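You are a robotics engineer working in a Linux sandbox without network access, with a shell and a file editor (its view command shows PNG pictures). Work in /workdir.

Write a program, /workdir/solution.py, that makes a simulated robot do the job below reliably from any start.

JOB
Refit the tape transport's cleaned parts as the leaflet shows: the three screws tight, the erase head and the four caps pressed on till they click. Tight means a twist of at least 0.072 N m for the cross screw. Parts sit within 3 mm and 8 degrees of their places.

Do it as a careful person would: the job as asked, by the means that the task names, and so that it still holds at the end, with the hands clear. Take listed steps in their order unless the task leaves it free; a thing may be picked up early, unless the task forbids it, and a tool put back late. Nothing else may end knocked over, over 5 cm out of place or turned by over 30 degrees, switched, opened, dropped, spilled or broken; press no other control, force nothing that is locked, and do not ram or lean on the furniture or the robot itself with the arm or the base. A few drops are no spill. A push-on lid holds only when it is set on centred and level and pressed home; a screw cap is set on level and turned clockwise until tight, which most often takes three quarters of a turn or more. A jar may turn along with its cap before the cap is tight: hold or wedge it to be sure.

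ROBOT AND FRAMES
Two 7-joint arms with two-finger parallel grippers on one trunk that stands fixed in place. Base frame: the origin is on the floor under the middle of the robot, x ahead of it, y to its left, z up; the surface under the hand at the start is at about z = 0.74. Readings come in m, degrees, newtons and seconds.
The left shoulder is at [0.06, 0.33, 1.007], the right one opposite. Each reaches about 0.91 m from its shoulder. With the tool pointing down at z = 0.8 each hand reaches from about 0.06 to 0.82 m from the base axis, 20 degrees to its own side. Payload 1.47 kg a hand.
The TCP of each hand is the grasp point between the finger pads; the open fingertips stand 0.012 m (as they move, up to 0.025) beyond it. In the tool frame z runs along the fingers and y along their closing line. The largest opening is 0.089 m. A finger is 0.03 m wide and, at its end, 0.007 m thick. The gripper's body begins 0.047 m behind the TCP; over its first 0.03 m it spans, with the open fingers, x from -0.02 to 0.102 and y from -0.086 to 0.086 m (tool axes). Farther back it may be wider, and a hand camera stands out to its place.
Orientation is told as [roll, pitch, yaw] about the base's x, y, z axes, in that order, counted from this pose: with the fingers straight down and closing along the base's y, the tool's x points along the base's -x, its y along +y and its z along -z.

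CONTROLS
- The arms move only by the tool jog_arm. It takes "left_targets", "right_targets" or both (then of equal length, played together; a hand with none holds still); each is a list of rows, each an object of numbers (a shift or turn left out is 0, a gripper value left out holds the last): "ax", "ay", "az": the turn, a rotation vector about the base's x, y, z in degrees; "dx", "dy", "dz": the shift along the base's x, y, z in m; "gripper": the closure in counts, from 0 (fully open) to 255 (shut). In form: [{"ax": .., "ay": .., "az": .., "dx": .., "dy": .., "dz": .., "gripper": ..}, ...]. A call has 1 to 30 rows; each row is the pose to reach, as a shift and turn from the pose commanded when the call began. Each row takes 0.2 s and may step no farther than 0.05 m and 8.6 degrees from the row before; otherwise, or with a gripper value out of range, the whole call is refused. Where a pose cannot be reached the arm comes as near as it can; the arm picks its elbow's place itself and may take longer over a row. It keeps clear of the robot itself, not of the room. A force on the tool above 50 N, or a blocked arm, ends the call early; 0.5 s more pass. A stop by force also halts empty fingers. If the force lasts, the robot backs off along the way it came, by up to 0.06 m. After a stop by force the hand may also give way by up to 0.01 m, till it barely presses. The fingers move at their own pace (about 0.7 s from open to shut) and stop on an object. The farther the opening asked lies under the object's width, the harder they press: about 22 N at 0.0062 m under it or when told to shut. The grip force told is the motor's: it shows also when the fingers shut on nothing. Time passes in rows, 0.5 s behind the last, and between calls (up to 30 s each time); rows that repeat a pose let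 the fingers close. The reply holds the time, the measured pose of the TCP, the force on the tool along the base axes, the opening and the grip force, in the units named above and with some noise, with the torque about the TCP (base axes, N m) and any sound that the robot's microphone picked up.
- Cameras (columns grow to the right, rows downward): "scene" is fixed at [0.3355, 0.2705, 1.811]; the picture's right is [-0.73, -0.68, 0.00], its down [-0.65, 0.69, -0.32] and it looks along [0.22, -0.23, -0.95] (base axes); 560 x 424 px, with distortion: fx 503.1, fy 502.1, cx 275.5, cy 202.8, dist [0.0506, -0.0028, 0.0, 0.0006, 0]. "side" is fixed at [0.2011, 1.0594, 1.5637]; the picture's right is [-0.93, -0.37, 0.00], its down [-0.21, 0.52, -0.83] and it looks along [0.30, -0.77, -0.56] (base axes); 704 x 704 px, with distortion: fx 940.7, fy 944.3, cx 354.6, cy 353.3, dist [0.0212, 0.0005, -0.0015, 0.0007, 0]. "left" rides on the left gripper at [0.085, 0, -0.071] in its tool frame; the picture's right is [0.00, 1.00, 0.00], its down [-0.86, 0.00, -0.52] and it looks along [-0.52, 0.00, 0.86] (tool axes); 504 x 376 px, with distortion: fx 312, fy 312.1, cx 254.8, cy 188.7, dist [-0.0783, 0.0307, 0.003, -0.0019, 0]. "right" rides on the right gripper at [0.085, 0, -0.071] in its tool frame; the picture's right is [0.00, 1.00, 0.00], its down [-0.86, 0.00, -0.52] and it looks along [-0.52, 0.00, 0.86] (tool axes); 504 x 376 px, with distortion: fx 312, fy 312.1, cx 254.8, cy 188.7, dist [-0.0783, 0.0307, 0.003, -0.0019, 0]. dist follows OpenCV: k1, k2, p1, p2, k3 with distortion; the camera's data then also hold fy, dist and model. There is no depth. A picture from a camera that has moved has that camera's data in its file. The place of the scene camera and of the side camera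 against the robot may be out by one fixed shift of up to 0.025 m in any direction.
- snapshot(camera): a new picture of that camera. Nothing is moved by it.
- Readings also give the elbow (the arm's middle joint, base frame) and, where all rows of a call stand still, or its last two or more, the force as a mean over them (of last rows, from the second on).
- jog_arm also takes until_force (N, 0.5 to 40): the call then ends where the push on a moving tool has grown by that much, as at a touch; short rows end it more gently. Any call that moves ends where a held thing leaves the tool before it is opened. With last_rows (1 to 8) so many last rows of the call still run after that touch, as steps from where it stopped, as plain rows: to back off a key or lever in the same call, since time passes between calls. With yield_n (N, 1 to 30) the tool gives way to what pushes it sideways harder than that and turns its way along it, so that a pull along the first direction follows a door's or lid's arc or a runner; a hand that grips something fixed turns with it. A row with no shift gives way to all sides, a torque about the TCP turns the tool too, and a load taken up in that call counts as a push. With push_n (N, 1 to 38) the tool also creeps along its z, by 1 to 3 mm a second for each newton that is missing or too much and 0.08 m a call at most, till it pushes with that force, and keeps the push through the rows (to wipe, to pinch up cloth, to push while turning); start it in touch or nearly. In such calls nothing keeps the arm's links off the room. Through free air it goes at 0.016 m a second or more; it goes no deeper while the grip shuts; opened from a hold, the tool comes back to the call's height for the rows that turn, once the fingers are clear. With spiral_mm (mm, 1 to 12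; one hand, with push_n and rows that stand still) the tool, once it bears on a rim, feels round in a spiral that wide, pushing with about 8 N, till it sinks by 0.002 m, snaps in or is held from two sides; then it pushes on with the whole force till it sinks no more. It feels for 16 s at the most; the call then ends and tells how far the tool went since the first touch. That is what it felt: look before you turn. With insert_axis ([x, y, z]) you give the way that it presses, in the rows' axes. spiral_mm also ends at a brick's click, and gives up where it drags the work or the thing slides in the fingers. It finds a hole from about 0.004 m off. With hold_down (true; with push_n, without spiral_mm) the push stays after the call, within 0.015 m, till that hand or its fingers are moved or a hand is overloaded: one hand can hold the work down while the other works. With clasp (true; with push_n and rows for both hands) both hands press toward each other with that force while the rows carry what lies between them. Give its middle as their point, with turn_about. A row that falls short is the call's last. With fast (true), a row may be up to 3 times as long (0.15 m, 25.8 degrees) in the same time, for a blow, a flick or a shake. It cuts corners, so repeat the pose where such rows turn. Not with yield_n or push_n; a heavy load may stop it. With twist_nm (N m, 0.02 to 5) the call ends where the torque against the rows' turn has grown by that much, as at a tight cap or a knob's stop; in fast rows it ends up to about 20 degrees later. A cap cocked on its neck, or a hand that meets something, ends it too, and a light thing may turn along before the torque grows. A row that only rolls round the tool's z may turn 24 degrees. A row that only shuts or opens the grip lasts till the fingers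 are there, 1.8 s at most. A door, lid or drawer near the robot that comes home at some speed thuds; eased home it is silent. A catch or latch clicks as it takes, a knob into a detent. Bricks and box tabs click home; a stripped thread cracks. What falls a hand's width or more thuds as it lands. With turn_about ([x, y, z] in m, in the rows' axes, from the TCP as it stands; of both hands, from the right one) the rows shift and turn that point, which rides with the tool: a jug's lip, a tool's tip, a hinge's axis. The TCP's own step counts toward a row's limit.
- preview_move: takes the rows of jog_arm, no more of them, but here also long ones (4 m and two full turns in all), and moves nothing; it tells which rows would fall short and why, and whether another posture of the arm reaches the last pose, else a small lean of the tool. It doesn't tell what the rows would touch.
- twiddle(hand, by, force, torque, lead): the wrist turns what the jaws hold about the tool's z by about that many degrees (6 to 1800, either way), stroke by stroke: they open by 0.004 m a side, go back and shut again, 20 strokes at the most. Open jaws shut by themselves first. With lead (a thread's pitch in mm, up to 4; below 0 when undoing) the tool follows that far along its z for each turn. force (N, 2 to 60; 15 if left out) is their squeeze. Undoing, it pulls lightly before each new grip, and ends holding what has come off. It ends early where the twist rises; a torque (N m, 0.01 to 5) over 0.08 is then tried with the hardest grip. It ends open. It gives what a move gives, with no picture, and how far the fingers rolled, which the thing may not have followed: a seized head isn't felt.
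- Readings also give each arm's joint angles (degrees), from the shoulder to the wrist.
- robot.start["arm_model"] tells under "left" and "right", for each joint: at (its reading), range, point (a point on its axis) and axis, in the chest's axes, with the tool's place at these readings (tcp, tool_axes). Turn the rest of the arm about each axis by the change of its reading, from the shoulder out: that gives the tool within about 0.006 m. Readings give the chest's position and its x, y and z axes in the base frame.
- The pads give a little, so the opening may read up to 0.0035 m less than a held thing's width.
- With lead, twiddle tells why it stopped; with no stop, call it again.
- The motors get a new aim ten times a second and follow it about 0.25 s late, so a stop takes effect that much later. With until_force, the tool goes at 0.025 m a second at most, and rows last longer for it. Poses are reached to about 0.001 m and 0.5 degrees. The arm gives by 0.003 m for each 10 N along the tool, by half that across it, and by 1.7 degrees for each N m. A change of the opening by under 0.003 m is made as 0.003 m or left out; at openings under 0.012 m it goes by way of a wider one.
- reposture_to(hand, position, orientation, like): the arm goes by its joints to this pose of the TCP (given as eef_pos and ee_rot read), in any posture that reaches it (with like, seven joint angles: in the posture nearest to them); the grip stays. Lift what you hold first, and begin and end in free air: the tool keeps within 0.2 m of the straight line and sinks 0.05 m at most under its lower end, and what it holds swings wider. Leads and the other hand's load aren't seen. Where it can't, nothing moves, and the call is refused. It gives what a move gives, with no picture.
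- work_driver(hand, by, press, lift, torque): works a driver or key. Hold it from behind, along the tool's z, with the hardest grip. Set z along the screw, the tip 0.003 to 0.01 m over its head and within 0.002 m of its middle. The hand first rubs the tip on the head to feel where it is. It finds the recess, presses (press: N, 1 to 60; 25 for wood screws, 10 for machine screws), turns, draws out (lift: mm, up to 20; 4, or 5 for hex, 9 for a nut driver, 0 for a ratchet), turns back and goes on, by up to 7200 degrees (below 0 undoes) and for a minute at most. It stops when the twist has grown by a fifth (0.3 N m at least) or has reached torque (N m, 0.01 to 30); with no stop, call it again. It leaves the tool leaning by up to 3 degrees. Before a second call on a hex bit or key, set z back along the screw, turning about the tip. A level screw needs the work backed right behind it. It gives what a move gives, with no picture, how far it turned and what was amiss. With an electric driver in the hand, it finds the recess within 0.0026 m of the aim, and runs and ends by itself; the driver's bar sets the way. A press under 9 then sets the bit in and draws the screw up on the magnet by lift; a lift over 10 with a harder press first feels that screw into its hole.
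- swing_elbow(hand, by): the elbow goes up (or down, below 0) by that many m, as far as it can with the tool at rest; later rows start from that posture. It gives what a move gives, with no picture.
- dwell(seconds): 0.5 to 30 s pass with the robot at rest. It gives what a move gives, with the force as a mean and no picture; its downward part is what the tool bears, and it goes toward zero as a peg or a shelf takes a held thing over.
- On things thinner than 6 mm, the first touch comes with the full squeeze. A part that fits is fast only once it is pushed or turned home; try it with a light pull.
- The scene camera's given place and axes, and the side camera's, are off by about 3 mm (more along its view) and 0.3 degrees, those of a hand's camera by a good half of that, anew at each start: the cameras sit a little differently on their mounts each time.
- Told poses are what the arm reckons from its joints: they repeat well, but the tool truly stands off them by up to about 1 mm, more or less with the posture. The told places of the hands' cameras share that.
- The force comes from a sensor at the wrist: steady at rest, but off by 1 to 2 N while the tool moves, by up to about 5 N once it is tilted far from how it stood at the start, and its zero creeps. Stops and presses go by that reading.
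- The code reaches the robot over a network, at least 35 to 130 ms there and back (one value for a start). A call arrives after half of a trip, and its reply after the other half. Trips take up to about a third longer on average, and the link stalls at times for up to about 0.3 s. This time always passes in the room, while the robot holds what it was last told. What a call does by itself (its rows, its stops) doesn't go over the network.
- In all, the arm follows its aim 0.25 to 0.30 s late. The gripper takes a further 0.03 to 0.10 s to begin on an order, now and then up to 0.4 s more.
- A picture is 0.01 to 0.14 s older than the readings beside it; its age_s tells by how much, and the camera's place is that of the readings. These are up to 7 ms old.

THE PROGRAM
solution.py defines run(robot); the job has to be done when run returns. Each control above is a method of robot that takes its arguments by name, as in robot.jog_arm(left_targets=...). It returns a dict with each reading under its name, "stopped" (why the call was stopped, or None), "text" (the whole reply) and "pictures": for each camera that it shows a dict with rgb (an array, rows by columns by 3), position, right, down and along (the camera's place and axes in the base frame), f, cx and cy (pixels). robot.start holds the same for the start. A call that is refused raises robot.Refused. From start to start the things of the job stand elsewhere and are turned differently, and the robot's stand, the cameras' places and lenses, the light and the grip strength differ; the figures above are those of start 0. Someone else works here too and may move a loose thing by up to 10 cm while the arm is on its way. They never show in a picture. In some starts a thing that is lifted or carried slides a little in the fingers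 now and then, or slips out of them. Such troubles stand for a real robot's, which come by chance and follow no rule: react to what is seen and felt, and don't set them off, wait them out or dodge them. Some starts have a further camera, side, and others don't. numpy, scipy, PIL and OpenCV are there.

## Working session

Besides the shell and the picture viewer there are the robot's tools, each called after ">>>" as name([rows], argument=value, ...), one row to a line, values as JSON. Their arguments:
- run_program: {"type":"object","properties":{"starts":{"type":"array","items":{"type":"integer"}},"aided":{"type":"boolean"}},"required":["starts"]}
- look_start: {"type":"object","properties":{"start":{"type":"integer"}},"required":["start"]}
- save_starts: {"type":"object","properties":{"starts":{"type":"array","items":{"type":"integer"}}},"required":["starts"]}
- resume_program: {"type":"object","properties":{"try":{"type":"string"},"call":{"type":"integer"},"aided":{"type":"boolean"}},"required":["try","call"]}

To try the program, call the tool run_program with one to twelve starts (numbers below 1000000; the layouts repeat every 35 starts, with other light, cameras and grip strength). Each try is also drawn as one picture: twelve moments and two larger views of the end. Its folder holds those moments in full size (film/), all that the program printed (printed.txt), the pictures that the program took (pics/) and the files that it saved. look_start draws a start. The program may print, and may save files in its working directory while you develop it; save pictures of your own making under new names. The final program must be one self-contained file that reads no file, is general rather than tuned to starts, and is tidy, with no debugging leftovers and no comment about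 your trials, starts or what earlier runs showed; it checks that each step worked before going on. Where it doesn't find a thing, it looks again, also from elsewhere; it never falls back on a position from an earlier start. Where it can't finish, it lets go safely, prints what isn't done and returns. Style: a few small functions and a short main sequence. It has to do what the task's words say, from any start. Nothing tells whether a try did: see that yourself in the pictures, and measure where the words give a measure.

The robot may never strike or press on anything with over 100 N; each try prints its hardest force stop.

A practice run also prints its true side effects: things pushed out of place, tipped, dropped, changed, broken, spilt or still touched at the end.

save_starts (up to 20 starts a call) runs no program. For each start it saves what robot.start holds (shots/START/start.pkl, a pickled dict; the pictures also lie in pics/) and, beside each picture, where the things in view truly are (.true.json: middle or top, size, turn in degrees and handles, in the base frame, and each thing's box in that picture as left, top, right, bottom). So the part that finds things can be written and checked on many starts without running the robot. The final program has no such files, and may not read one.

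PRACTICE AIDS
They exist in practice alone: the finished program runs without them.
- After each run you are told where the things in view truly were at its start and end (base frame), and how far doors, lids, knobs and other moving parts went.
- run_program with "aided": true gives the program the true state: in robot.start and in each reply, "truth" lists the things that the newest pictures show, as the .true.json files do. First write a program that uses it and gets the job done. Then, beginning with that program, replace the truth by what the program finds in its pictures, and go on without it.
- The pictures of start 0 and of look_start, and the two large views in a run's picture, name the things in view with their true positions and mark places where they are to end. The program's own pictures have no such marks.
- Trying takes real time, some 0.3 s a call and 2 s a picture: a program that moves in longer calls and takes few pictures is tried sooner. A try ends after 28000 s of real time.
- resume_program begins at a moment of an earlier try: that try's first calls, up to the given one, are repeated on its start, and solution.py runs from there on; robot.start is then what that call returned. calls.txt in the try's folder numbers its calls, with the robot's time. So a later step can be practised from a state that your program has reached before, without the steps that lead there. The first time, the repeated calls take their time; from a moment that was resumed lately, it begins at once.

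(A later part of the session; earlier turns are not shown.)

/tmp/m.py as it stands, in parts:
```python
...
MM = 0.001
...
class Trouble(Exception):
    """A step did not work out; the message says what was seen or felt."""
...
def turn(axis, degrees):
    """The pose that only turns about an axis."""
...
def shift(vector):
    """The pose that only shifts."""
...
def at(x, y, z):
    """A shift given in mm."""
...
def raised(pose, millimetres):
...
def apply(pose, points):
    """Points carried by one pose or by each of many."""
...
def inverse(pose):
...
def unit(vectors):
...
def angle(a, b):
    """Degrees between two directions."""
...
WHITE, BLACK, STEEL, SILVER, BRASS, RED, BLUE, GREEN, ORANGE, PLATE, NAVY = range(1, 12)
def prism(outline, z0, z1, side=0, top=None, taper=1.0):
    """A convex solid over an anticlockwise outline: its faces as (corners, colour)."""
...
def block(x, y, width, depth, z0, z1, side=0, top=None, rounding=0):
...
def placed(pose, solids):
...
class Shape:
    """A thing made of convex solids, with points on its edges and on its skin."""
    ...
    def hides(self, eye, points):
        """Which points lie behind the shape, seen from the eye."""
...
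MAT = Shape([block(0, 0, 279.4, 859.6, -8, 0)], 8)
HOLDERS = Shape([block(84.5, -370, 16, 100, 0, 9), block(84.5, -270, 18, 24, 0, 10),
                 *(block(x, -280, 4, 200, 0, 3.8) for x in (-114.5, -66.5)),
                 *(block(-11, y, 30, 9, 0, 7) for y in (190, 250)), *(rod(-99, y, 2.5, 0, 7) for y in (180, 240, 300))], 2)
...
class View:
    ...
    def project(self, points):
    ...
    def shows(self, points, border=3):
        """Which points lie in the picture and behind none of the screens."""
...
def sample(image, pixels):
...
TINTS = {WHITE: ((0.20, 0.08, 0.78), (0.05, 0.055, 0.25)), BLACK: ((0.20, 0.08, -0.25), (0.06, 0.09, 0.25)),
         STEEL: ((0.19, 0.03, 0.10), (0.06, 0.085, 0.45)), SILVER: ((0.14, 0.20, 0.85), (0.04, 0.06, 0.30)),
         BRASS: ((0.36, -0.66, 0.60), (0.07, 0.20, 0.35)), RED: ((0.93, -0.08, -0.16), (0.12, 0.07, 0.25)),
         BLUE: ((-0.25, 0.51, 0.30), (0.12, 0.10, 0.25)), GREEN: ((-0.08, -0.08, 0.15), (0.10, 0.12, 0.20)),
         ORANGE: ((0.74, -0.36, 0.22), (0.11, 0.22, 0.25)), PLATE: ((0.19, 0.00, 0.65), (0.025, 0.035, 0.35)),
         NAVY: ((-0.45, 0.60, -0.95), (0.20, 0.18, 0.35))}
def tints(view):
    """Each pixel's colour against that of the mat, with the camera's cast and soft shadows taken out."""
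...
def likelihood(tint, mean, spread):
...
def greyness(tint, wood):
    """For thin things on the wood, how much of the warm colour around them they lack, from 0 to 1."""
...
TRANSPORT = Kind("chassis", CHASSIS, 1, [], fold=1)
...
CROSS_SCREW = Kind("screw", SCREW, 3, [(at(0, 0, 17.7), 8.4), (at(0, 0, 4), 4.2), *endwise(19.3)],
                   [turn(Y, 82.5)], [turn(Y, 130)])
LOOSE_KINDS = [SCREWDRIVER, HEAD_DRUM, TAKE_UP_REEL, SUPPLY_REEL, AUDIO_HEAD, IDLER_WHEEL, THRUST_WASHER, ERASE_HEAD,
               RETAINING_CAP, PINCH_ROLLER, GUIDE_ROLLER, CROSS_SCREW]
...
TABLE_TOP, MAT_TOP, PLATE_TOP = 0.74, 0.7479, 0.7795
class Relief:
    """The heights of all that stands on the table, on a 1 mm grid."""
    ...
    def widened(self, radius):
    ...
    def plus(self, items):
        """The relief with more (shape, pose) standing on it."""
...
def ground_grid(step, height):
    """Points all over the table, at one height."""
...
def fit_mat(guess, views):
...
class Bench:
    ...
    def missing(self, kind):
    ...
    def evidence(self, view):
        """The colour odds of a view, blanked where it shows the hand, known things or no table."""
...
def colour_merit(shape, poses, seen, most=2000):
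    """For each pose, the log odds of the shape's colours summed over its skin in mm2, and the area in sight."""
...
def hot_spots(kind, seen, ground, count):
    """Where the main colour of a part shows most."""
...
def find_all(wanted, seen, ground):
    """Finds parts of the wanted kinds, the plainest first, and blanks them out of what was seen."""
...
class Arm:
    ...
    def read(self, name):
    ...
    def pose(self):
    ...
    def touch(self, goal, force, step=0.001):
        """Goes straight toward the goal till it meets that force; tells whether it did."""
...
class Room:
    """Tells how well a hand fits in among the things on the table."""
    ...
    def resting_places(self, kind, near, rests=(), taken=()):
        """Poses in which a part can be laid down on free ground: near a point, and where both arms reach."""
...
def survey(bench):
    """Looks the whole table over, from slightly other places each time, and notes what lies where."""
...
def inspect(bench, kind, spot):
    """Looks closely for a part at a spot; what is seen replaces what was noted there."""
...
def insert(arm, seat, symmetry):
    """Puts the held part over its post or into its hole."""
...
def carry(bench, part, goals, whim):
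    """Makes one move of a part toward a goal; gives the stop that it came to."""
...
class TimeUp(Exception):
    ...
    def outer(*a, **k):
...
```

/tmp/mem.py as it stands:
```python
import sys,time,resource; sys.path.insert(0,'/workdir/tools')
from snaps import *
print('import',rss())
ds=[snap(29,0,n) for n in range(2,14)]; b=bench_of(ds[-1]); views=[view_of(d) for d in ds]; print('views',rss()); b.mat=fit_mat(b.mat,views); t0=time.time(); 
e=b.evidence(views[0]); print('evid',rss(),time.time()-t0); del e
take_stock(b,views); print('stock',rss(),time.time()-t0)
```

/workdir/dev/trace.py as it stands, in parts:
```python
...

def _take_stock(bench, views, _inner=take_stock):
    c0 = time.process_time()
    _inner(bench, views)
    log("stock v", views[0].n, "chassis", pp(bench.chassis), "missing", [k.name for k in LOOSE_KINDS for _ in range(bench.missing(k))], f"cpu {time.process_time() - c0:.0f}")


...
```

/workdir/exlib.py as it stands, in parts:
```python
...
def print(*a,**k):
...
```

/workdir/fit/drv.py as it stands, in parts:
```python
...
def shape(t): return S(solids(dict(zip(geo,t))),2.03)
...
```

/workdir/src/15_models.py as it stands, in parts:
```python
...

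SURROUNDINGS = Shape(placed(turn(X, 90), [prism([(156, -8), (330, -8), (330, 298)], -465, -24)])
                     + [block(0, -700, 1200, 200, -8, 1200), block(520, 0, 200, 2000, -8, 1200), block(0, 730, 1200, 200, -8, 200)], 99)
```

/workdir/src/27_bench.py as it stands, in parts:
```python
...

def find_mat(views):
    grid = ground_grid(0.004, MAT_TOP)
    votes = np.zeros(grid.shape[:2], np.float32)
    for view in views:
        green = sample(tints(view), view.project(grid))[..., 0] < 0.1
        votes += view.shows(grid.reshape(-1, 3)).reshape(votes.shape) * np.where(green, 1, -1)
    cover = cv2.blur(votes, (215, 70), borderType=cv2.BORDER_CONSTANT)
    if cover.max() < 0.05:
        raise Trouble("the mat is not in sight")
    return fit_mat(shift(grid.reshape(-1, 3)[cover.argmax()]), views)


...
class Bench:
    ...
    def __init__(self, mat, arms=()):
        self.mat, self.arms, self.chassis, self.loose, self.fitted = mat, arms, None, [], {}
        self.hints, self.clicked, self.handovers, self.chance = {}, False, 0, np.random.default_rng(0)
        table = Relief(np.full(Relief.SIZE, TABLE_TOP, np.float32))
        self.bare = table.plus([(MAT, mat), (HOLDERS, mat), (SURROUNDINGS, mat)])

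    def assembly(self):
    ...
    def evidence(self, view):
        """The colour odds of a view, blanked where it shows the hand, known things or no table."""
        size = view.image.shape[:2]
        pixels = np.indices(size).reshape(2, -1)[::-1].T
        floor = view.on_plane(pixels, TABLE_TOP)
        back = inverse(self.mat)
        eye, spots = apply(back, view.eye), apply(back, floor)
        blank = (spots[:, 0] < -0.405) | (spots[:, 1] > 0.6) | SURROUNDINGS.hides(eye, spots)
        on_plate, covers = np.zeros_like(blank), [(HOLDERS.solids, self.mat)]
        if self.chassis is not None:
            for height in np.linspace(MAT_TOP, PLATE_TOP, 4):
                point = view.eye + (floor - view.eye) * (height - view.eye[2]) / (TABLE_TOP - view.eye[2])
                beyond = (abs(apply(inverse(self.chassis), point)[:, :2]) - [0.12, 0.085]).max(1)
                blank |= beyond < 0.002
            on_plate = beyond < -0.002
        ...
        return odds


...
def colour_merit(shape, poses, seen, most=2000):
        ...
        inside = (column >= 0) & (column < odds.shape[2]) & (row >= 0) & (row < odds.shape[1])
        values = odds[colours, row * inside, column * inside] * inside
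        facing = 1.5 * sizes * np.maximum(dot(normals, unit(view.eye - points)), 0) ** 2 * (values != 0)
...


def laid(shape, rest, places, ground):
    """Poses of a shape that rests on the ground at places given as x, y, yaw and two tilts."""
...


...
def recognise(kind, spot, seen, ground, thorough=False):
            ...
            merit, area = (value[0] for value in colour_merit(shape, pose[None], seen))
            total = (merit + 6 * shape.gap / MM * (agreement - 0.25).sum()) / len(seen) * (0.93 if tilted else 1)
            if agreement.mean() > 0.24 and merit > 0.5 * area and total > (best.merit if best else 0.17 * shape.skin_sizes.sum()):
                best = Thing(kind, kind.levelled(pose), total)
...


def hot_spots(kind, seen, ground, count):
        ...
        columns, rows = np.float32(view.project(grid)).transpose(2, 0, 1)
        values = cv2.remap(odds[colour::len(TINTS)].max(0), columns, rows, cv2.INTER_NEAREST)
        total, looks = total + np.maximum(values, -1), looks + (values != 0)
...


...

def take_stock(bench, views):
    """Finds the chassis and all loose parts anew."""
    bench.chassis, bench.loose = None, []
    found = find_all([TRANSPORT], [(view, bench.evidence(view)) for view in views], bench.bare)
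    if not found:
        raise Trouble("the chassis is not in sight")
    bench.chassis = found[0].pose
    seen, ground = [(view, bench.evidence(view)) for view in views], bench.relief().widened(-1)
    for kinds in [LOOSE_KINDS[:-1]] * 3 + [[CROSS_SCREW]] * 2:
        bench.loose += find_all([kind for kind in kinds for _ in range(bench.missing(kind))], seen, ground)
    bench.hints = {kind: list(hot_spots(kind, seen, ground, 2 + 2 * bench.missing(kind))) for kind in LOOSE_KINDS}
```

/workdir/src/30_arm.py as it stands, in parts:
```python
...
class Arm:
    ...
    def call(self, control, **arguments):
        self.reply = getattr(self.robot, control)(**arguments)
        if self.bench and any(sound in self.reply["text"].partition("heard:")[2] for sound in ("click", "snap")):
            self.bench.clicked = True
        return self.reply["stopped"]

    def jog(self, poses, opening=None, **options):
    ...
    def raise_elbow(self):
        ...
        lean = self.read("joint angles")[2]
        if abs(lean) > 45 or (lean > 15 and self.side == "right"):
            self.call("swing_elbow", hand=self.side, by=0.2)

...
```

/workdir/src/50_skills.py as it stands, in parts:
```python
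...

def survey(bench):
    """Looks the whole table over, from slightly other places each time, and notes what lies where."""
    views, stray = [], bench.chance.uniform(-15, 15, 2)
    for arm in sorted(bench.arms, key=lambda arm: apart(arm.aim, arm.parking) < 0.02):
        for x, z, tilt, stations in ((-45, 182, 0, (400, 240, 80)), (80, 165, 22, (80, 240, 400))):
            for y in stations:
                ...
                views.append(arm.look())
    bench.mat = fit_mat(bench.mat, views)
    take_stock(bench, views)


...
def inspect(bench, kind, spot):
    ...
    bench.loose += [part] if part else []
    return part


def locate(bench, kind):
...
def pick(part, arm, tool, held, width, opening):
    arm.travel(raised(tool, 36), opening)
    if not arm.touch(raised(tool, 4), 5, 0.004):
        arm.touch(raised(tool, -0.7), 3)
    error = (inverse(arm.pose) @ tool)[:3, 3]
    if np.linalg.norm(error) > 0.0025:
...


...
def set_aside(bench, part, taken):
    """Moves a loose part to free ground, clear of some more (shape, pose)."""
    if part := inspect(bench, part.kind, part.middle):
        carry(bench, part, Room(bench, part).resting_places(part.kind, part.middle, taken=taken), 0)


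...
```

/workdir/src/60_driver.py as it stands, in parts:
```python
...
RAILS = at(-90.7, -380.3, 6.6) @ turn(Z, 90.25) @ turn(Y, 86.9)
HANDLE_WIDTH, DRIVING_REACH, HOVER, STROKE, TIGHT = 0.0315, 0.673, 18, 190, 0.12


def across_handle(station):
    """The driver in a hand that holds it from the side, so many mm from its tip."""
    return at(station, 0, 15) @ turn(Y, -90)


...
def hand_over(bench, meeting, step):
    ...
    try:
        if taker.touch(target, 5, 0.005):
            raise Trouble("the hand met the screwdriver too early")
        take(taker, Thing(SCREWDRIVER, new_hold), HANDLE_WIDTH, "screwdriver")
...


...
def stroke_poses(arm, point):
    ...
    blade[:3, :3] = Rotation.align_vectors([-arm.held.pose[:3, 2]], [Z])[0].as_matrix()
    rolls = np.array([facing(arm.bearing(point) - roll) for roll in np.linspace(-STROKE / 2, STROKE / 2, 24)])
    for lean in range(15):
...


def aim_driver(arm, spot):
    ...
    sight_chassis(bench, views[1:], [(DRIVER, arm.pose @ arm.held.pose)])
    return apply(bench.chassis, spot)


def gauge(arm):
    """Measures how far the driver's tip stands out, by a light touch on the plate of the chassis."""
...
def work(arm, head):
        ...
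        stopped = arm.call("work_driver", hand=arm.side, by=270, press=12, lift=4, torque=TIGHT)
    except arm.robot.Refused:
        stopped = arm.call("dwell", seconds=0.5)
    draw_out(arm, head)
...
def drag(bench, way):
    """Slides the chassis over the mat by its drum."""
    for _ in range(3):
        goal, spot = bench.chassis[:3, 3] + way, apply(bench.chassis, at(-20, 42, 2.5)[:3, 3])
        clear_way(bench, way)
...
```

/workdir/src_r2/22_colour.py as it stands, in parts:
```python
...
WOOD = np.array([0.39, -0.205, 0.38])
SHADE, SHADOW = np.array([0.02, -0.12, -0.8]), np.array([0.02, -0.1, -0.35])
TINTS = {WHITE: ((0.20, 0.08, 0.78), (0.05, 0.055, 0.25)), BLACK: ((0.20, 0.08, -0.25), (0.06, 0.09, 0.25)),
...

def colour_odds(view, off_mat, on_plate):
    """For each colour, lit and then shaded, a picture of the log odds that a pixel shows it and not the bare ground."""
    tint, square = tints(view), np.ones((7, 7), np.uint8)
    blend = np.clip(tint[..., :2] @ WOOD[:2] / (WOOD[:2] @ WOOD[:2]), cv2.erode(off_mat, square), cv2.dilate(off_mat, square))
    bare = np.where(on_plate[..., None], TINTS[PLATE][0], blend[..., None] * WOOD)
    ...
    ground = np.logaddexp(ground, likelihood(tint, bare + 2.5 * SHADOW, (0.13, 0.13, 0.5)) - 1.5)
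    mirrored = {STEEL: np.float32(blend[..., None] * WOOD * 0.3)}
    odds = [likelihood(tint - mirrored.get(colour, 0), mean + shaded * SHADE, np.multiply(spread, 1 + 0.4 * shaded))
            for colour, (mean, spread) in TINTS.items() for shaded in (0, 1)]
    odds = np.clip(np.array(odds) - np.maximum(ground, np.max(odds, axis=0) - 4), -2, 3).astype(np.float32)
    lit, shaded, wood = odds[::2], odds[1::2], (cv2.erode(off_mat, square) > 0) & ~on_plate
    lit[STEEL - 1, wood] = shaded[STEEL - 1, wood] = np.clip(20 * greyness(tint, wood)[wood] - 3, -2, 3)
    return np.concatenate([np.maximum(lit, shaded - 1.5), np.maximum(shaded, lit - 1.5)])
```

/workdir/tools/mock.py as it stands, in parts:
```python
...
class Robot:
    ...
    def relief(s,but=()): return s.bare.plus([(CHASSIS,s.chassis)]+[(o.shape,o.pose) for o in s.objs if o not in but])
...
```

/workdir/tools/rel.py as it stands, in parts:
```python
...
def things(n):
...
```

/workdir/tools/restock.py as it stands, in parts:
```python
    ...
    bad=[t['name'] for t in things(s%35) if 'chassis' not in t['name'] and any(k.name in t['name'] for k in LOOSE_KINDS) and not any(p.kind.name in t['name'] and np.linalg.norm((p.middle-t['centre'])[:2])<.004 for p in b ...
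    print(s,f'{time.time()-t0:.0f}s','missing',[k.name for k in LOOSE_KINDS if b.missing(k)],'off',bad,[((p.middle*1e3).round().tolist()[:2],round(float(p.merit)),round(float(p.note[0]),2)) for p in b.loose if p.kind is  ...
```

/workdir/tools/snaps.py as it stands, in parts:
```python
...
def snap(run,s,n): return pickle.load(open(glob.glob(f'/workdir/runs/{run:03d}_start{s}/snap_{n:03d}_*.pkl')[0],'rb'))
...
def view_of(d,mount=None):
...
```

```bash
cd /workdir; cp -r src src_r3; python - <<'E'
import re
def sub(f,a,b,n=1):
    p='src/'+f+'.py'; s=open(p).read(); assert s.count(a)>=1,(f,a); assert n==0 or s.count(a)==n,(f,a,s.count(a)); open(p,'w').write(s.replace(a,b))
# ---- odds as int8
sub('22_colour','''def colour_odds(view, off_mat, on_plate):
    """For each colour, lit and then shaded, a picture of the log odds that a pixel shows it and not the bare ground."""''',
'''def colour_odds(view, off_mat, on_plate):
    """For each colour, lit and then shaded, a picture of the log odds that a pixel shows it and not the bare ground.

    They are kept as small integers, in steps of ODDS_STEP."""''')
sub('22_colour','''    odds = [likelihood(tint - mirrored.get(colour, 0), mean + shaded * SHADE, np.multiply(spread, 1 + 0.4 * shaded))
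            for colour, (mean, spread) in TINTS.items() for shaded in (0, 1)]
    odds = np.clip(np.array(odds) - np.maximum(ground, np.max(odds, axis=0) - 4), -2, 3).astype(np.float32)
    lit, shaded, wood = odds[::2], odds[1::2], (cv2.erode(off_mat, square) > 0) & ~on_plate
    lit[STEEL - 1, wood] = shaded[STEEL - 1, wood] = np.clip(20 * greyness(tint, wood)[wood] - 3, -2, 3)
    return np.concatenate([np.maximum(lit, shaded - 1.5), np.maximum(shaded, lit - 1.5)])''',
'''    odds, wood = np.empty((2, len(TINTS), *off_mat.shape), np.float32), (cv2.erode(off_mat, square) > 0) & ~on_plate
    for shaded, (colour, (mean, spread)) in itertools.product((0, 1), TINTS.items()):
        odds[shaded, colour - 1] = likelihood(tint - mirrored.get(colour, 0), mean + shaded * SHADE, np.multiply(spread, 1 + 0.4 * shaded))
    odds -= np.maximum(ground, odds.max((0, 1)) - 4)
    odds[:, STEEL - 1, wood] = 20 * greyness(tint, wood)[wood] - 3
    odds = np.int8(np.divide(np.clip(odds, -2, 3, out=odds), ODDS_STEP, out=odds))
    return np.concatenate(np.maximum(odds, odds[::-1] - int(1.5 / ODDS_STEP)))''')
sub('22_colour','''SHADE, SHADOW =''','''ODDS_STEP = 1 / 32
SHADE, SHADOW =''')
sub('27_bench','values = odds[colours, row * inside, column * inside] * inside','values = odds[colours, row * inside, column * inside] * (inside * ODDS_STEP)')
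sub('27_bench','values = cv2.remap(odds[colour::len(TINTS)].max(0), columns, rows, cv2.INTER_NEAREST)','values = cv2.remap(np.float32(odds[colour::len(TINTS)].max(0) * ODDS_STEP), columns, rows, cv2.INTER_NEAREST)')
# ---- leaflet
sub('15_models','''
SURROUNDINGS = Shape(placed(turn(X, 90), [prism([(156, -8), (330, -8), (330, 298)], -465, -24)])
                     + [block(0, -700, 1200, 200, -8, 1200), block(520, 0, 200, 2000, -8, 1200), block(0, 730, 1200, 200, -8, 200)], 99)
''','''

def surroundings(leaflet):
    """What bounds the table on three sides, and the leaflet, whose middle stands so many mm left of the mat's."""
    bounds = [block(0, -700, 1200, 200, -8, 1200), block(520, 0, 200, 2000, -8, 1200), block(0, 730, 1200, 200, -8, 200)]
    return Shape(placed(at(0, leaflet, 0) @ turn(X, 90), [prism([(156, -8), (330, -8), (330, 298)], -218, 218)]) + bounds, 99)

''')
sub('27_bench','''def find_mat(views):
    grid = ground_grid(0.004, MAT_TOP)
    votes = np.zeros(grid.shape[:2], np.float32)
    for view in views:
        green = sample(tints(view), view.project(grid))[..., 0] < 0.1
        votes += view.shows(grid.reshape(-1, 3)).reshape(votes.shape) * np.where(green, 1, -1)
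    cover = cv2.blur(votes, (215, 70), borderType=cv2.BORDER_CONSTANT)
    if cover.max() < 0.05:
        raise Trouble("the mat is not in sight")
    return fit_mat(shift(grid.reshape(-1, 3)[cover.argmax()]), views)
''','''def cool_patch(views, grid, cells, warmth):
    """The middle of the patch of a grid, so many cells wide and deep, that is most plainly less red than a given warmth."""
    votes = np.zeros(grid.shape[:2], np.float32)
    for view in views:
        cool = sample(tints(view), view.project(grid))[..., 0] < warmth
        votes += view.shows(grid.reshape(-1, 3)).reshape(votes.shape) * np.where(cool, 1, -1)
    cover = cv2.blur(np.clip(votes, -1, 1), cells, borderType=cv2.BORDER_CONSTANT)
    return grid.reshape(-1, 3)[cover.argmax()] if cover.max() > 0.05 else None


def find_mat(views):
    middle = cool_patch(views, ground_grid(0.004, MAT_TOP), (215, 70), 0.1)
    if middle is None:
        raise Trouble("the mat is not in sight")
    return fit_mat(shift(middle), views)


def find_leaflet(mat, views):
    """How many mm left of the mat's middle that of the leaflet stands."""
    x, y = np.ogrid[165:185:4, -100:600:2]
    middle = cool_patch(views, apply(mat, np.stack(np.broadcast_arrays(x, y, 1.75 * (x - 165)), -1) * MM), (210, 5), 0.29)
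    return 240 if middle is None else apply(inverse(mat), middle)[1] / MM
''')
sub('27_bench','''        self.mat, self.arms, self.chassis, self.loose, self.fitted = mat, arms, None, [], {}
        self.hints, self.clicked, self.handovers, self.chance = {}, False, 0, np.random.default_rng(0)
        table = Relief(np.full(Relief.SIZE, TABLE_TOP, np.float32))
        self.bare = table.plus([(MAT, mat), (HOLDERS, mat), (SURROUNDINGS, mat)])
''','''        self.arms, self.chassis, self.loose, self.fitted = arms, None, [], {}
        self.hints, self.clicked, self.handovers, self.chance = {}, False, 0, np.random.default_rng(0)
        self.lay_out(mat, [])

    def lay_out(self, mat, views):
        """Notes the things that stay where they are."""
        self.mat, self.surroundings = mat, surroundings(find_leaflet(mat, views))
        table = Relief(np.full(Relief.SIZE, TABLE_TOP, np.float32))
        self.bare = table.plus([(MAT, mat), (HOLDERS, mat), (self.surroundings, mat)])
''')
sub('27_bench','SURROUNDINGS.hides(eye, spots)','self.surroundings.hides(eye, spots)')
# ---- screws
sub('27_bench','''            total = (merit + 6''','''            merit -= spill(shape, pose, seen) if kind is CROSS_SCREW else 0
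            total = (merit + 6''')
sub('27_bench','if agreement.mean() > 0.24 and merit > 0.5 * area and total > (best.merit if best else 0.17 * shape.skin_sizes.sum()):',
'''least = best.merit if best else 0.17 * shape.skin_sizes.sum()
            if agreement.mean() > (0.3 if tilted and kind is CROSS_SCREW else 0.24) and merit > 0.5 * area and total > least:''')
sub('27_bench','''def laid(shape''','''def spill(shape, pose, seen):
    """How far the colours of a thin shape also show on both sides of it."""
    aside = 0.009 * unit(np.cross(pose[:3, 2], Z))
    return np.maximum(colour_merit(shape, np.array([shift(aside), shift(-aside)]) @ pose, seen)[0], 0).mean()


def laid(shape''')
sub('27_bench','''def take_stock(bench, views):
    """Finds the chassis and all loose parts anew."""
    bench.chassis, bench.loose = None, []
    found = find_all([TRANSPORT], [(view, bench.evidence(view)) for view in views], bench.bare)
    if not found:
        raise Trouble("the chassis is not in sight")
    bench.chassis = found[0].pose
    seen, ground = [(view, bench.evidence(view)) for view in views], bench.relief().widened(-1)
    for kinds in [LOOSE_KINDS[:-1]] * 3 + [[CROSS_SCREW]] * 2:
        bench.loose += find_all([kind for kind in kinds for _ in range(bench.missing(kind))], seen, ground)
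    bench.hints = {kind: list(hot_spots(kind, seen, ground, 2 + 2 * bench.missing(kind))) for kind in LOOSE_KINDS}''',
'''def take_stock(bench, views, doubt=0):
    """Finds the chassis and all loose parts anew, and hints where else to look for those missing or in doubt."""
    bench.lay_out(fit_mat(bench.mat, views), views)
    empty = copy.copy(bench)
    empty.chassis = None
    found = find_all([TRANSPORT], [(view, empty.evidence(view)) for view in views], bench.bare)
    if not found:
        raise Trouble("the chassis is not in sight")
    bench.chassis, bench.loose = found[0].pose, []
    seen, ground = [(view, bench.evidence(view)) for view in views], bench.relief().widened(-1)
    for kinds in (LOOSE_KINDS[:-1], [CROSS_SCREW]):
        for _ in range(3):
            bench.loose += find_all([kind for kind in kinds for _ in range(bench.missing(kind))], seen, ground)
        bench.hints |= {kind: list(hot_spots(kind, seen, ground, 2 * (doubt + bench.missing(kind)))) for kind in kinds}''')
sub('50_skills','''def survey(bench):
    """Looks the whole table over, from slightly other places each time, and notes what lies where."""''','''def survey(bench, doubt=0):
    """Looks the whole table over, from slightly other places each time and farther out in doubt, and notes what lies where."""''')
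sub('50_skills','(80, 165, 22, (80, 240, 400))','(80, 165, 22 + 20 * (doubt % 2), (80, 240, 400))')
sub('50_skills','''    bench.mat = fit_mat(bench.mat, views)
    take_stock(bench, views)''','''    take_stock(bench, views, doubt)''')
sub('50_skills','''    for _ in range(3):
        for spot in bench.chance.permutation([thing.middle for thing in bench.loose if thing.kind is kind]):''','''    for doubt in range(4):
        if doubt:
            survey(bench, doubt)
        for spot in bench.chance.permutation([thing.middle for thing in bench.loose if thing.kind is kind]):''')
sub('50_skills','''                return part
        survey(bench)
    raise Trouble(f"no {kind.name}''','''                return part
    raise Trouble(f"no {kind.name}''')
# ---- touches, elbow, refusals
sub('50_skills','''    if not arm.touch(raised(tool, 4), 5, 0.004):
        arm.touch(raised(tool, -0.7), 3)
''','''    arm.touch(raised(tool, 4), 5, 0.004)
    arm.touch(raised(tool, -0.7), 3)
''')
sub('60_driver','''        if taker.touch(target, 5, 0.005):
''','''        if taker.touch(target, 5, 0.005) and taker.touch(target, 5):
''')
sub('30_arm','lean > 15 and','lean > 24 and')
sub('30_arm','''        self.reply = getattr(self.robot, control)(**arguments)
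''','''        try:
            self.reply = getattr(self.robot, control)(**arguments)
        except self.robot.Refused as refusal:
            raise Trouble(f"the {self.side} arm refused: {refusal}") from refusal
''')
sub('60_driver','''    except arm.robot.Refused:
''','''    except Trouble:
''')
sub('50_skills','''    """Moves a loose part to free ground, clear of some more (shape, pose)."""
    if part := inspect(bench, part.kind, part.middle):
        carry(bench, part, Room(bench, part).resting_places(part.kind, part.middle, taken=taken), 0)
''','''    """Moves a loose part to free ground, clear of some more (shape, pose), or looks where it has gone."""
    if part := inspect(bench, part.kind, part.middle):
        carry(bench, part, Room(bench, part).resting_places(part.kind, part.middle, taken=taken), 0)
    else:
        survey(bench)
''')
# ---- driver
sub('60_driver','HANDLE_WIDTH, DRIVING_REACH, HOVER, STROKE, TIGHT = 0.0315, 0.673, 18, 190, 0.12','HANDLE_WIDTH, DRIVING_REACH, HOVER, STROKE, TIGHT = 0.0315, 0.673, 18, 244, 0.12')
sub('60_driver','np.linspace(-STROKE / 2, STROKE / 2, 24)','np.linspace(-STROKE / 2, STROKE / 2, 31)')
sub('60_driver','''    return apply(bench.chassis, spot)


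def gauge''','''    return apply(bench.chassis, spot) - SIGHTING_BIAS * arm.aim[:3, 0]


def gauge''')
sub('60_driver','''

def across_handle''','''SIGHTING_BIAS = 0.0013  # The tip looks this much farther from the camera than it is.


def across_handle''')
E
sed -i 's/b.mat=fit_mat(b.mat,views); //' tools/restock.py; sed -i 's/def _take_stock(bench, views, _inner=take_stock):/def _take_stock(bench, views, doubt=0, _inner=take_stock):/; s/    _inner(bench, views)$/    _inner(bench, views, doubt)/' dev/trace.py; grep -n "SURROUNDINGS\|take_stock" tools/*.py dev/*.py | cut -c1-160; head -12 src/60_driver.py; python /tmp/mem.py
```

```text
tools/restock.py:7:    ds=[snap(run,s,n) for n in range(v0,v0+12)]; b=bench_of(ds[-1]); views=[view_of(d) for d in ds]; t0=time.time(); take_stock(b,views)
dev/trace.py:126:def _take_stock(bench, views, doubt=0, _inner=take_stock):
dev/trace.py:141:Arm.call, Arm.look, best_fit, recognise, take_stock, run = _call, _look, _best_fit, _recognise, _take_stock, _run


# ---------------------------------------------------------------- the screwdriver

RAILS = at(-90.7, -380.3, 6.6) @ turn(Z, 90.25) @ turn(Y, 86.9)
HANDLE_WIDTH, DRIVING_REACH, HOVER, STROKE, TIGHT = 0.0315, 0.673, 18, 244, 0.12
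SIGHTING_BIAS = 0.0013  # The tip looks this much farther from the camera than it is.


def across_handle(station):
    """The driver in a hand that holds it from the side, so many mm from its tip."""
    return at(station, 0, 15) @ turn(Y, -90)
import [97, 86]
views [129, 129]
evid [181, 169] 0.1489872932434082
stock [232, 172] 25.806743383407593
```

```bash
cd /workdir; sed -i 's/print(s,f/print(s,round(find_leaflet(b.mat,views)),f/' tools/restock.py; (python tools/restock.py 29 24,0,2,17,20,21,22,26; python tools/restock.py 29 24 73 ) > /tmp/a.txt 2>&1 & (python tools/restock.py 29 14,10,25,28; python tools/restock.py 29 14 76;  python tools/restock.py 29 24 93; python tools/restock.py 28 1,3,5 ) > /tmp/b.txt 2>&1; wait; cat /tmp/a.txt /tmp/b.txt
```

```text
24 222 37s missing [] off [] [([750.0, -188.0], 221, 0.36), ([687.0, -258.0], 192, 0.4), ([726.0, -144.0], 186, 0.39)]
0 242 37s missing [] off [] [([584.0, -451.0], 242, 0.39), ([637.0, -436.0], 238, 0.37), ([774.0, -321.0], 187, 0.38)]
2 246 34s missing [] off [] [([751.0, -338.0], 245, 0.38), ([603.0, -412.0], 222, 0.4), ([556.0, -279.0], 220, 0.35)]
17 242 36s missing ['guide roller'] off ['take-up reel table', 'guide roller'] [([397.0, 180.0], 275, 0.35), ([641.0, -511.0], 237, 0.29), ([561.0, -474.0], 202, 0.32)]
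20 236 38s missing [] off [] [([821.0, -250.0], 251, 0.38), ([820.0, -380.0], 250, 0.4), ([710.0, -399.0], 171, 0.39)]
21 264 34s missing [] off [] [([727.0, -360.0], 264, 0.39), ([776.0, -157.0], 165, 0.41), ([562.0, -230.0], 157, 0.3)]
22 244 32s missing [] off [] [([663.0, -436.0], 194, 0.32), ([706.0, -248.0], 186, 0.3), ([742.0, -180.0], 172, 0.28)]
26 244 33s missing [] off [] [([734.0, -500.0], 294, 0.45), ([586.0, -319.0], 272, 0.4), ([588.0, -392.0], 187, 0.39)]
24 220 33s missing ['guide roller'] off [] [([725.0, -143.0], 234, 0.41), ([686.0, -257.0], 200, 0.37)]
14 242 40s missing ['screw'] off [] [([734.0, -394.0], 273, 0.4), ([781.0, -213.0], 266, 0.43)]
10 244 35s missing [] off [] [([746.0, -339.0], 176, 0.35), ([608.0, -340.0], 174, 0.3), ([679.0, -354.0], 165, 0.3)]
25 242 35s missing [] off [] [([658.0, -457.0], 264, 0.38), ([750.0, -242.0], 240, 0.37), ([828.0, -352.0], 235, 0.41)]
28 244 33s missing [] off [] [([579.0, -106.0], 207, 0.31), ([605.0, -298.0], 182, 0.34), ([679.0, -406.0], 151, 0.37)]
14 242 33s missing [] off [] [([559.0, -223.0], 78, 0.4)]
24 220 25s missing ['guide roller'] off [] [([685.0, -257.0], 221, 0.4), ([726.0, -142.0], 195, 0.38)]
1 244 33s missing [] off [] [([655.0, -513.0], 229, 0.34), ([647.0, -473.0], 224, 0.37), ([721.0, -344.0], 167, 0.35)]
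3 242 29s missing [] off [] [([784.0, -429.0], 259, 0.34), ([734.0, -431.0], 254, 0.37), ([748.0, -217.0], 172, 0.27)]
5 244 30s missing [] off [] [([751.0, -325.0], 238, 0.32), ([580.0, -219.0], 216, 0.35), ([584.0, -324.0], 197, 0.33)]
```

```bash
cd /workdir; V=2:14 H=50 S=300 python tools/spot.py 29 17 397 180 748 4; cp v/a.png v/b.png; V=73:85 H=50 S=300 python tools/spot.py 29 24 385 143 748 4; python - <<'E'
import cv2,numpy as np,sys
sys.path.insert(0,'tools')
from rel import things
cv2.imwrite('v/a.png',np.vstack([cv2.imread('v/b.png'),cv2.imread('v/a.png')]))
print([(t['name'],t['centre'],t['tilt']) for t in things(17) if 'guide' in t['name'] or 'take' in t['name']])
E
```

```text
[('take-up reel table', [0.604, 0.39, 0.756], 10), ('guide roller', [0.415, 0.177, 0.751], 0), ('guide roller', [0.401, -0.015, 0.751], 0), ('guide roller', [0.401, -0.067, 0.751], 0)]
```

View /workdir/v/a.png

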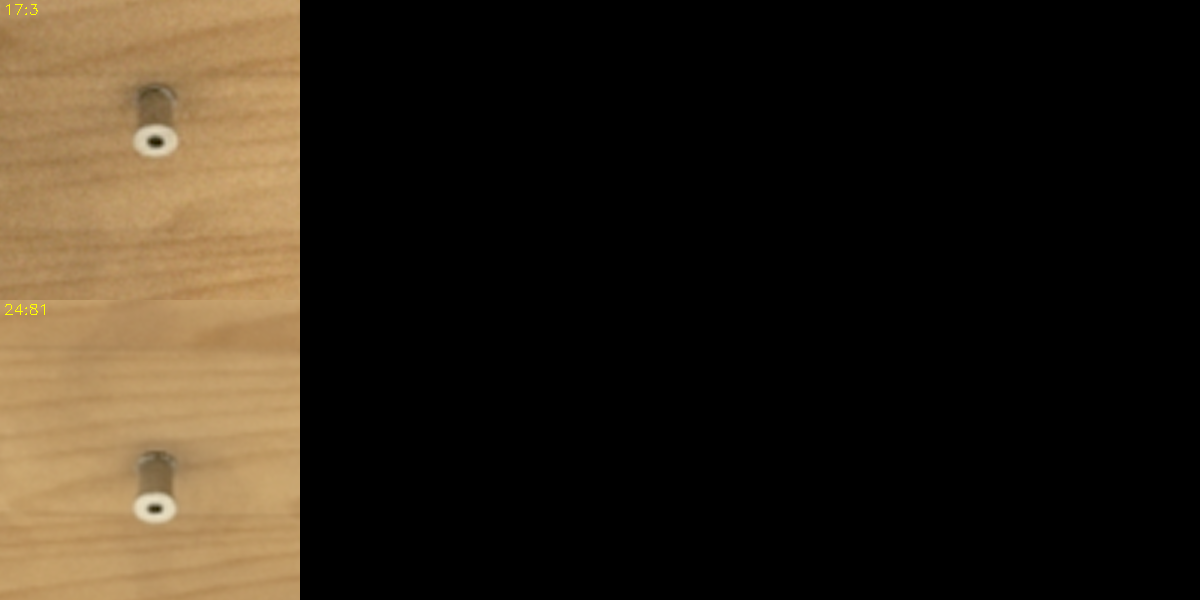

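```bash
cd /workdir; cat > /tmp/t.py <<'E'
import sys; sys.path.insert(0,'/workdir/tools')
from snaps import *
from rel import things
import os
for run,s in [(29,17),(29,24),(29,0),(29,2),(29,20),(29,21),(29,22),(29,26),(29,14),(29,25),(29,28),(28,1),(28,3),(28,5)]:
  for t in things(s):
    if 'guide' not in t['name'] or t['tilt']>5: continue
    P=shift([*t['centre'][:2],t['foot_top_z'][0]])
    for n in range(2,14):
        d=snap(run,s,n); v=view_of(d)
        if not v.shows(P[None,:3,3],15)[0]: continue
        w=unit((v.eye-P[:3,3])*[1,1,0]); 
        if angle(v.eye-P[:3,3],Z)<28: continue
        pts=P[:3,3]+.0068*w+np.outer([.005,.008,.011],Z); T=tints(v)
        print(s,n,'wood' if P[2,3]<.744 else 'mat ',(P[:2,3]*1e3).round(),round(angle(v.eye-P[:3,3],Z)),sample(T,v.project(pts[None]))[0].mean(0).round(2))
E
python /tmp/t.py | sort -k3,3 | awk '{print}' | head -70
```

```text
0 2 mat  [490. 273.] 37 [ 0.2  -0.04 -0.07]
0 2 mat  [496. 170.] 43 [ 0.2  -0.04 -0.02]
0 2 mat  [533. 140.] 43 [ 0.19 -0.03 -0.06]
0 3 mat  [490. 273.] 39 [ 0.19 -0.06 -0.08]
0 3 mat  [496. 170.] 34 [ 0.19 -0.05 -0.09]
0 3 mat  [533. 140.] 29 [ 0.19 -0.02  0.04]
0 4 mat  [496. 170.] 43 [ 0.2  -0.03 -0.02]
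0 4 mat  [533. 140.] 36 [ 0.19 -0.03  0.01]
1 10 mat  [537. -73.] 41 [ 0.17 -0.06 -0.18]
1 10 mat  [576. -62.] 38 [ 0.16 -0.06 -0.2 ]
1 3 mat  [537. -73.] 47 [ 0.19 -0.02 -0.03]
1 3 mat  [576. -62.] 43 [ 0.16 -0.02 -0.09]
1 4 mat  [537. -73.] 36 [ 0.17 -0.09 -0.2 ]
1 4 mat  [576. -62.] 29 [ 0.17 -0.06 -0.17]
14 2 mat  [534. 332.] 29 [ 0.2  -0.01  0.06]
14 3 mat  [534. 332.] 34 [0.2  0.01 0.21]
2 2 mat  [498. 194.] 34 [ 0.2  -0.02  0.01]
2 2 mat  [536.  29.] 44 [ 0.19 -0.03 -0.07]
2 3 mat  [498. 194.] 39 [ 0.2  -0.02  0.11]
2 3 mat  [536.  29.] 29 [ 0.19 -0.02  0.02]
2 4 mat  [536.  29.] 35 [ 0.18 -0.03  0.01]
20 10 mat  [536.  -4.] 36 [ 0.19 -0.05 -0.13]
20 4 mat  [536.  -4.] 40 [ 0.19 -0.05 -0.15]
20 9 mat  [536.  -4.] 47 [ 0.2  -0.12 -0.24]
21 2 mat  [474. 314.] 42 [ 0.2  -0.03 -0.01]
21 2 mat  [517. 456.] 30 [ 0.22 -0.05  0.07]
21 3 mat  [474. 314.] 37 [ 0.2  -0.05 -0.07]
21 3 mat  [517. 456.] 42 [ 0.2 -0.   0.1]
21 4 mat  [474. 314.] 47 [ 0.19 -0.02  0.02]
22 2 mat  [509. 325.] 34 [ 0.17 -0.03 -0.03]
22 3 mat  [509. 325.] 37 [ 0.2  -0.02  0.08]
24 10 mat  [511.  30.] 34 [ 0.19 -0.03 -0.15]
24 2 mat  [513. 249.] 43 [ 0.21 -0.03 -0.06]
24 3 mat  [513. 249.] 32 [ 0.19 -0.02 -0.  ]
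24 4 mat  [511.  30.] 35 [ 0.19 -0.05 -0.12]
24 4 mat  [513. 249.] 39 [ 0.2  -0.01  0.06]
24 9 mat  [511.  30.] 48 [ 0.18 -0.08 -0.26]
26 10 mat  [498. -26.] 40 [ 0.18 -0.08 -0.2 ]
26 3 mat  [498. -26.] 46 [ 0.18 -0.02 -0.07]
26 4 mat  [498. -26.] 35 [ 0.17 -0.1  -0.23]
28 2 mat  [506. 451.] 33 [ 0.22 -0.02  0.02]
28 2 mat  [507. 387.] 33 [ 0.23 -0.03  0.06]
28 3 mat  [506. 451.] 44 [ 0.2  -0.01  0.16]
28 3 mat  [507. 387.] 38 [ 0.21 -0.    0.1 ]
3 2 mat  [503. 324.] 35 [ 0.17 -0.03 -0.03]
3 2 mat  [525. 385.] 29 [ 0.2  -0.03  0.02]
3 3 mat  [503. 324.] 37 [ 0.19 -0.02  0.03]
3 3 mat  [525. 385.] 40 [0.18 0.   0.15]
5 10 mat  [496. 183.] 48 [ 0.19 -0.03 -0.09]
5 2 mat  [485. 259.] 45 [ 0.22 -0.03 -0.01]
5 3 mat  [485. 259.] 36 [ 0.2  -0.06 -0.13]
5 3 mat  [496. 183.] 38 [ 0.2  -0.03 -0.02]
5 4 mat  [485. 259.] 43 [ 0.21 -0.02  0.02]
5 4 mat  [496. 183.] 36 [ 0.21 -0.01 -0.01]
1 10 wood [360.  80.] 60 [ 0.31 -0.07  0.19]
1 3 wood [360.  80.] 54 [ 0.33 -0.1   0.1 ]
1 4 wood [360.  80.] 55 [ 0.31 -0.06  0.18]
14 10 wood [338. 213.] 60 [ 0.29 -0.03  0.18]
14 2 wood [483. 432.] 36 [ 0.31 -0.11  0.12]
14 3 wood [338. 213.] 51 [ 0.32 -0.09  0.12]
14 3 wood [483. 432.] 47 [ 0.25 -0.02  0.04]
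17 10 wood [401. -15.] 49 [ 0.32 -0.08  0.12]
17 10 wood [401. -67.] 47 [ 0.31 -0.08  0.08]
17 3 wood [401. -67.] 54 [ 0.31 -0.06  0.12]
17 3 wood [415. 177.] 44 [ 0.36 -0.19  0.11]
17 4 wood [401. -15.] 46 [ 0.39 -0.28 -0.08]
17 4 wood [401. -67.] 47 [ 0.37 -0.27 -0.02]
17 9 wood [401. -67.] 54 [ 0.32 -0.11  0.04]
2 10 wood [ 463. -138.] 42 [ 0.32 -0.13  0.01]
2 3 wood [ 463. -138.] 48 [ 0.3  -0.08  0.07]
```

```bash
cd /workdir; python - <<'E'
p='src/22_colour.py'; s=open(p).read()
s=s.replace('''    mirrored = {STEEL: np.float32(blend[..., None] * WOOD * 0.3)}
''','''    unreflected = tint - np.float32(blend[..., None] * WOOD / 3)
''')
s=s.replace('''        odds[shaded, colour - 1] = likelihood(tint - mirrored.get(colour, 0), mean + shaded * SHADE, np.multiply(spread, 1 + 0.4 * shaded))
''','''        own = unreflected if shaded or colour == STEEL else tint
        odds[shaded, colour - 1] = likelihood(own, mean + shaded * SHADE, np.multiply(spread, 1 + 0.4 * shaded))
''')
open(p,'w').write(s)
E
(python tools/restock.py 29 17,0,2,21,22,26; python tools/restock.py 29 24 73;python tools/restock.py 28 7,12 ) > /tmp/a.txt 2>&1 & (python tools/restock.py 29 14,10;  python tools/restock.py 29 24 93; python tools/restock.py 28 1,6,15,19,31 ) > /tmp/b.txt 2>&1; wait; cat /tmp/a.txt /tmp/b.txt
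```

```text
17 242 44s missing [] off [] [([641.0, -511.0], 237, 0.29), ([561.0, -474.0], 202, 0.32), ([622.0, -407.0], 127, 0.28)]
0 242 45s missing [] off [] [([584.0, -451.0], 242, 0.39), ([637.0, -436.0], 238, 0.37), ([774.0, -321.0], 187, 0.38)]
2 246 39s missing [] off [] [([751.0, -338.0], 245, 0.38), ([603.0, -412.0], 222, 0.4), ([556.0, -279.0], 220, 0.35)]
21 264 41s missing [] off [] [([727.0, -360.0], 264, 0.39), ([776.0, -157.0], 165, 0.41), ([562.0, -230.0], 157, 0.3)]
22 244 40s missing [] off [] [([663.0, -436.0], 194, 0.32), ([706.0, -248.0], 186, 0.3), ([742.0, -180.0], 172, 0.28)]
26 244 43s missing [] off [] [([734.0, -500.0], 294, 0.45), ([586.0, -319.0], 272, 0.4), ([588.0, -392.0], 187, 0.39)]
24 220 41s missing [] off [] [([725.0, -143.0], 234, 0.41), ([686.0, -257.0], 200, 0.37)]
7 244 47s missing [] off [] [([624.0, -379.0], 286, 0.42), ([745.0, -475.0], 263, 0.36), ([641.0, -592.0], 216, 0.4)]
12 252 41s missing [] off [] [([775.0, -367.0], 276, 0.38), ([646.0, -342.0], 249, 0.36), ([585.0, -191.0], 205, 0.35)]
14 242 50s missing ['screw'] off [] [([734.0, -394.0], 273, 0.4), ([781.0, -213.0], 266, 0.43)]
10 244 43s missing [] off [] [([746.0, -339.0], 176, 0.35), ([608.0, -340.0], 174, 0.3), ([679.0, -354.0], 165, 0.3)]
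24 220 38s missing [] off [] [([685.0, -257.0], 221, 0.4), ([726.0, -142.0], 195, 0.38)]
1 244 44s missing [] off [] [([655.0, -513.0], 229, 0.34), ([647.0, -473.0], 224, 0.37), ([721.0, -344.0], 167, 0.35)]
6 244 43s missing [] off [] [([732.0, -594.0], 274, 0.44), ([685.0, -424.0], 262, 0.43), ([715.0, -281.0], 209, 0.33)]
15 240 46s missing [] off [] [([579.0, -376.0], 292, 0.4), ([592.0, -254.0], 195, 0.34), ([673.0, -407.0], 149, 0.35)]
19 258 46s missing [] off [] [([571.0, -397.0], 280, 0.39), ([643.0, -291.0], 233, 0.3), ([597.0, -359.0], 165, 0.34)]
31 258 44s missing [] off [] [([667.0, -381.0], 261, 0.42), ([688.0, -464.0], 229, 0.4), ([658.0, -263.0], 225, 0.35)]
```

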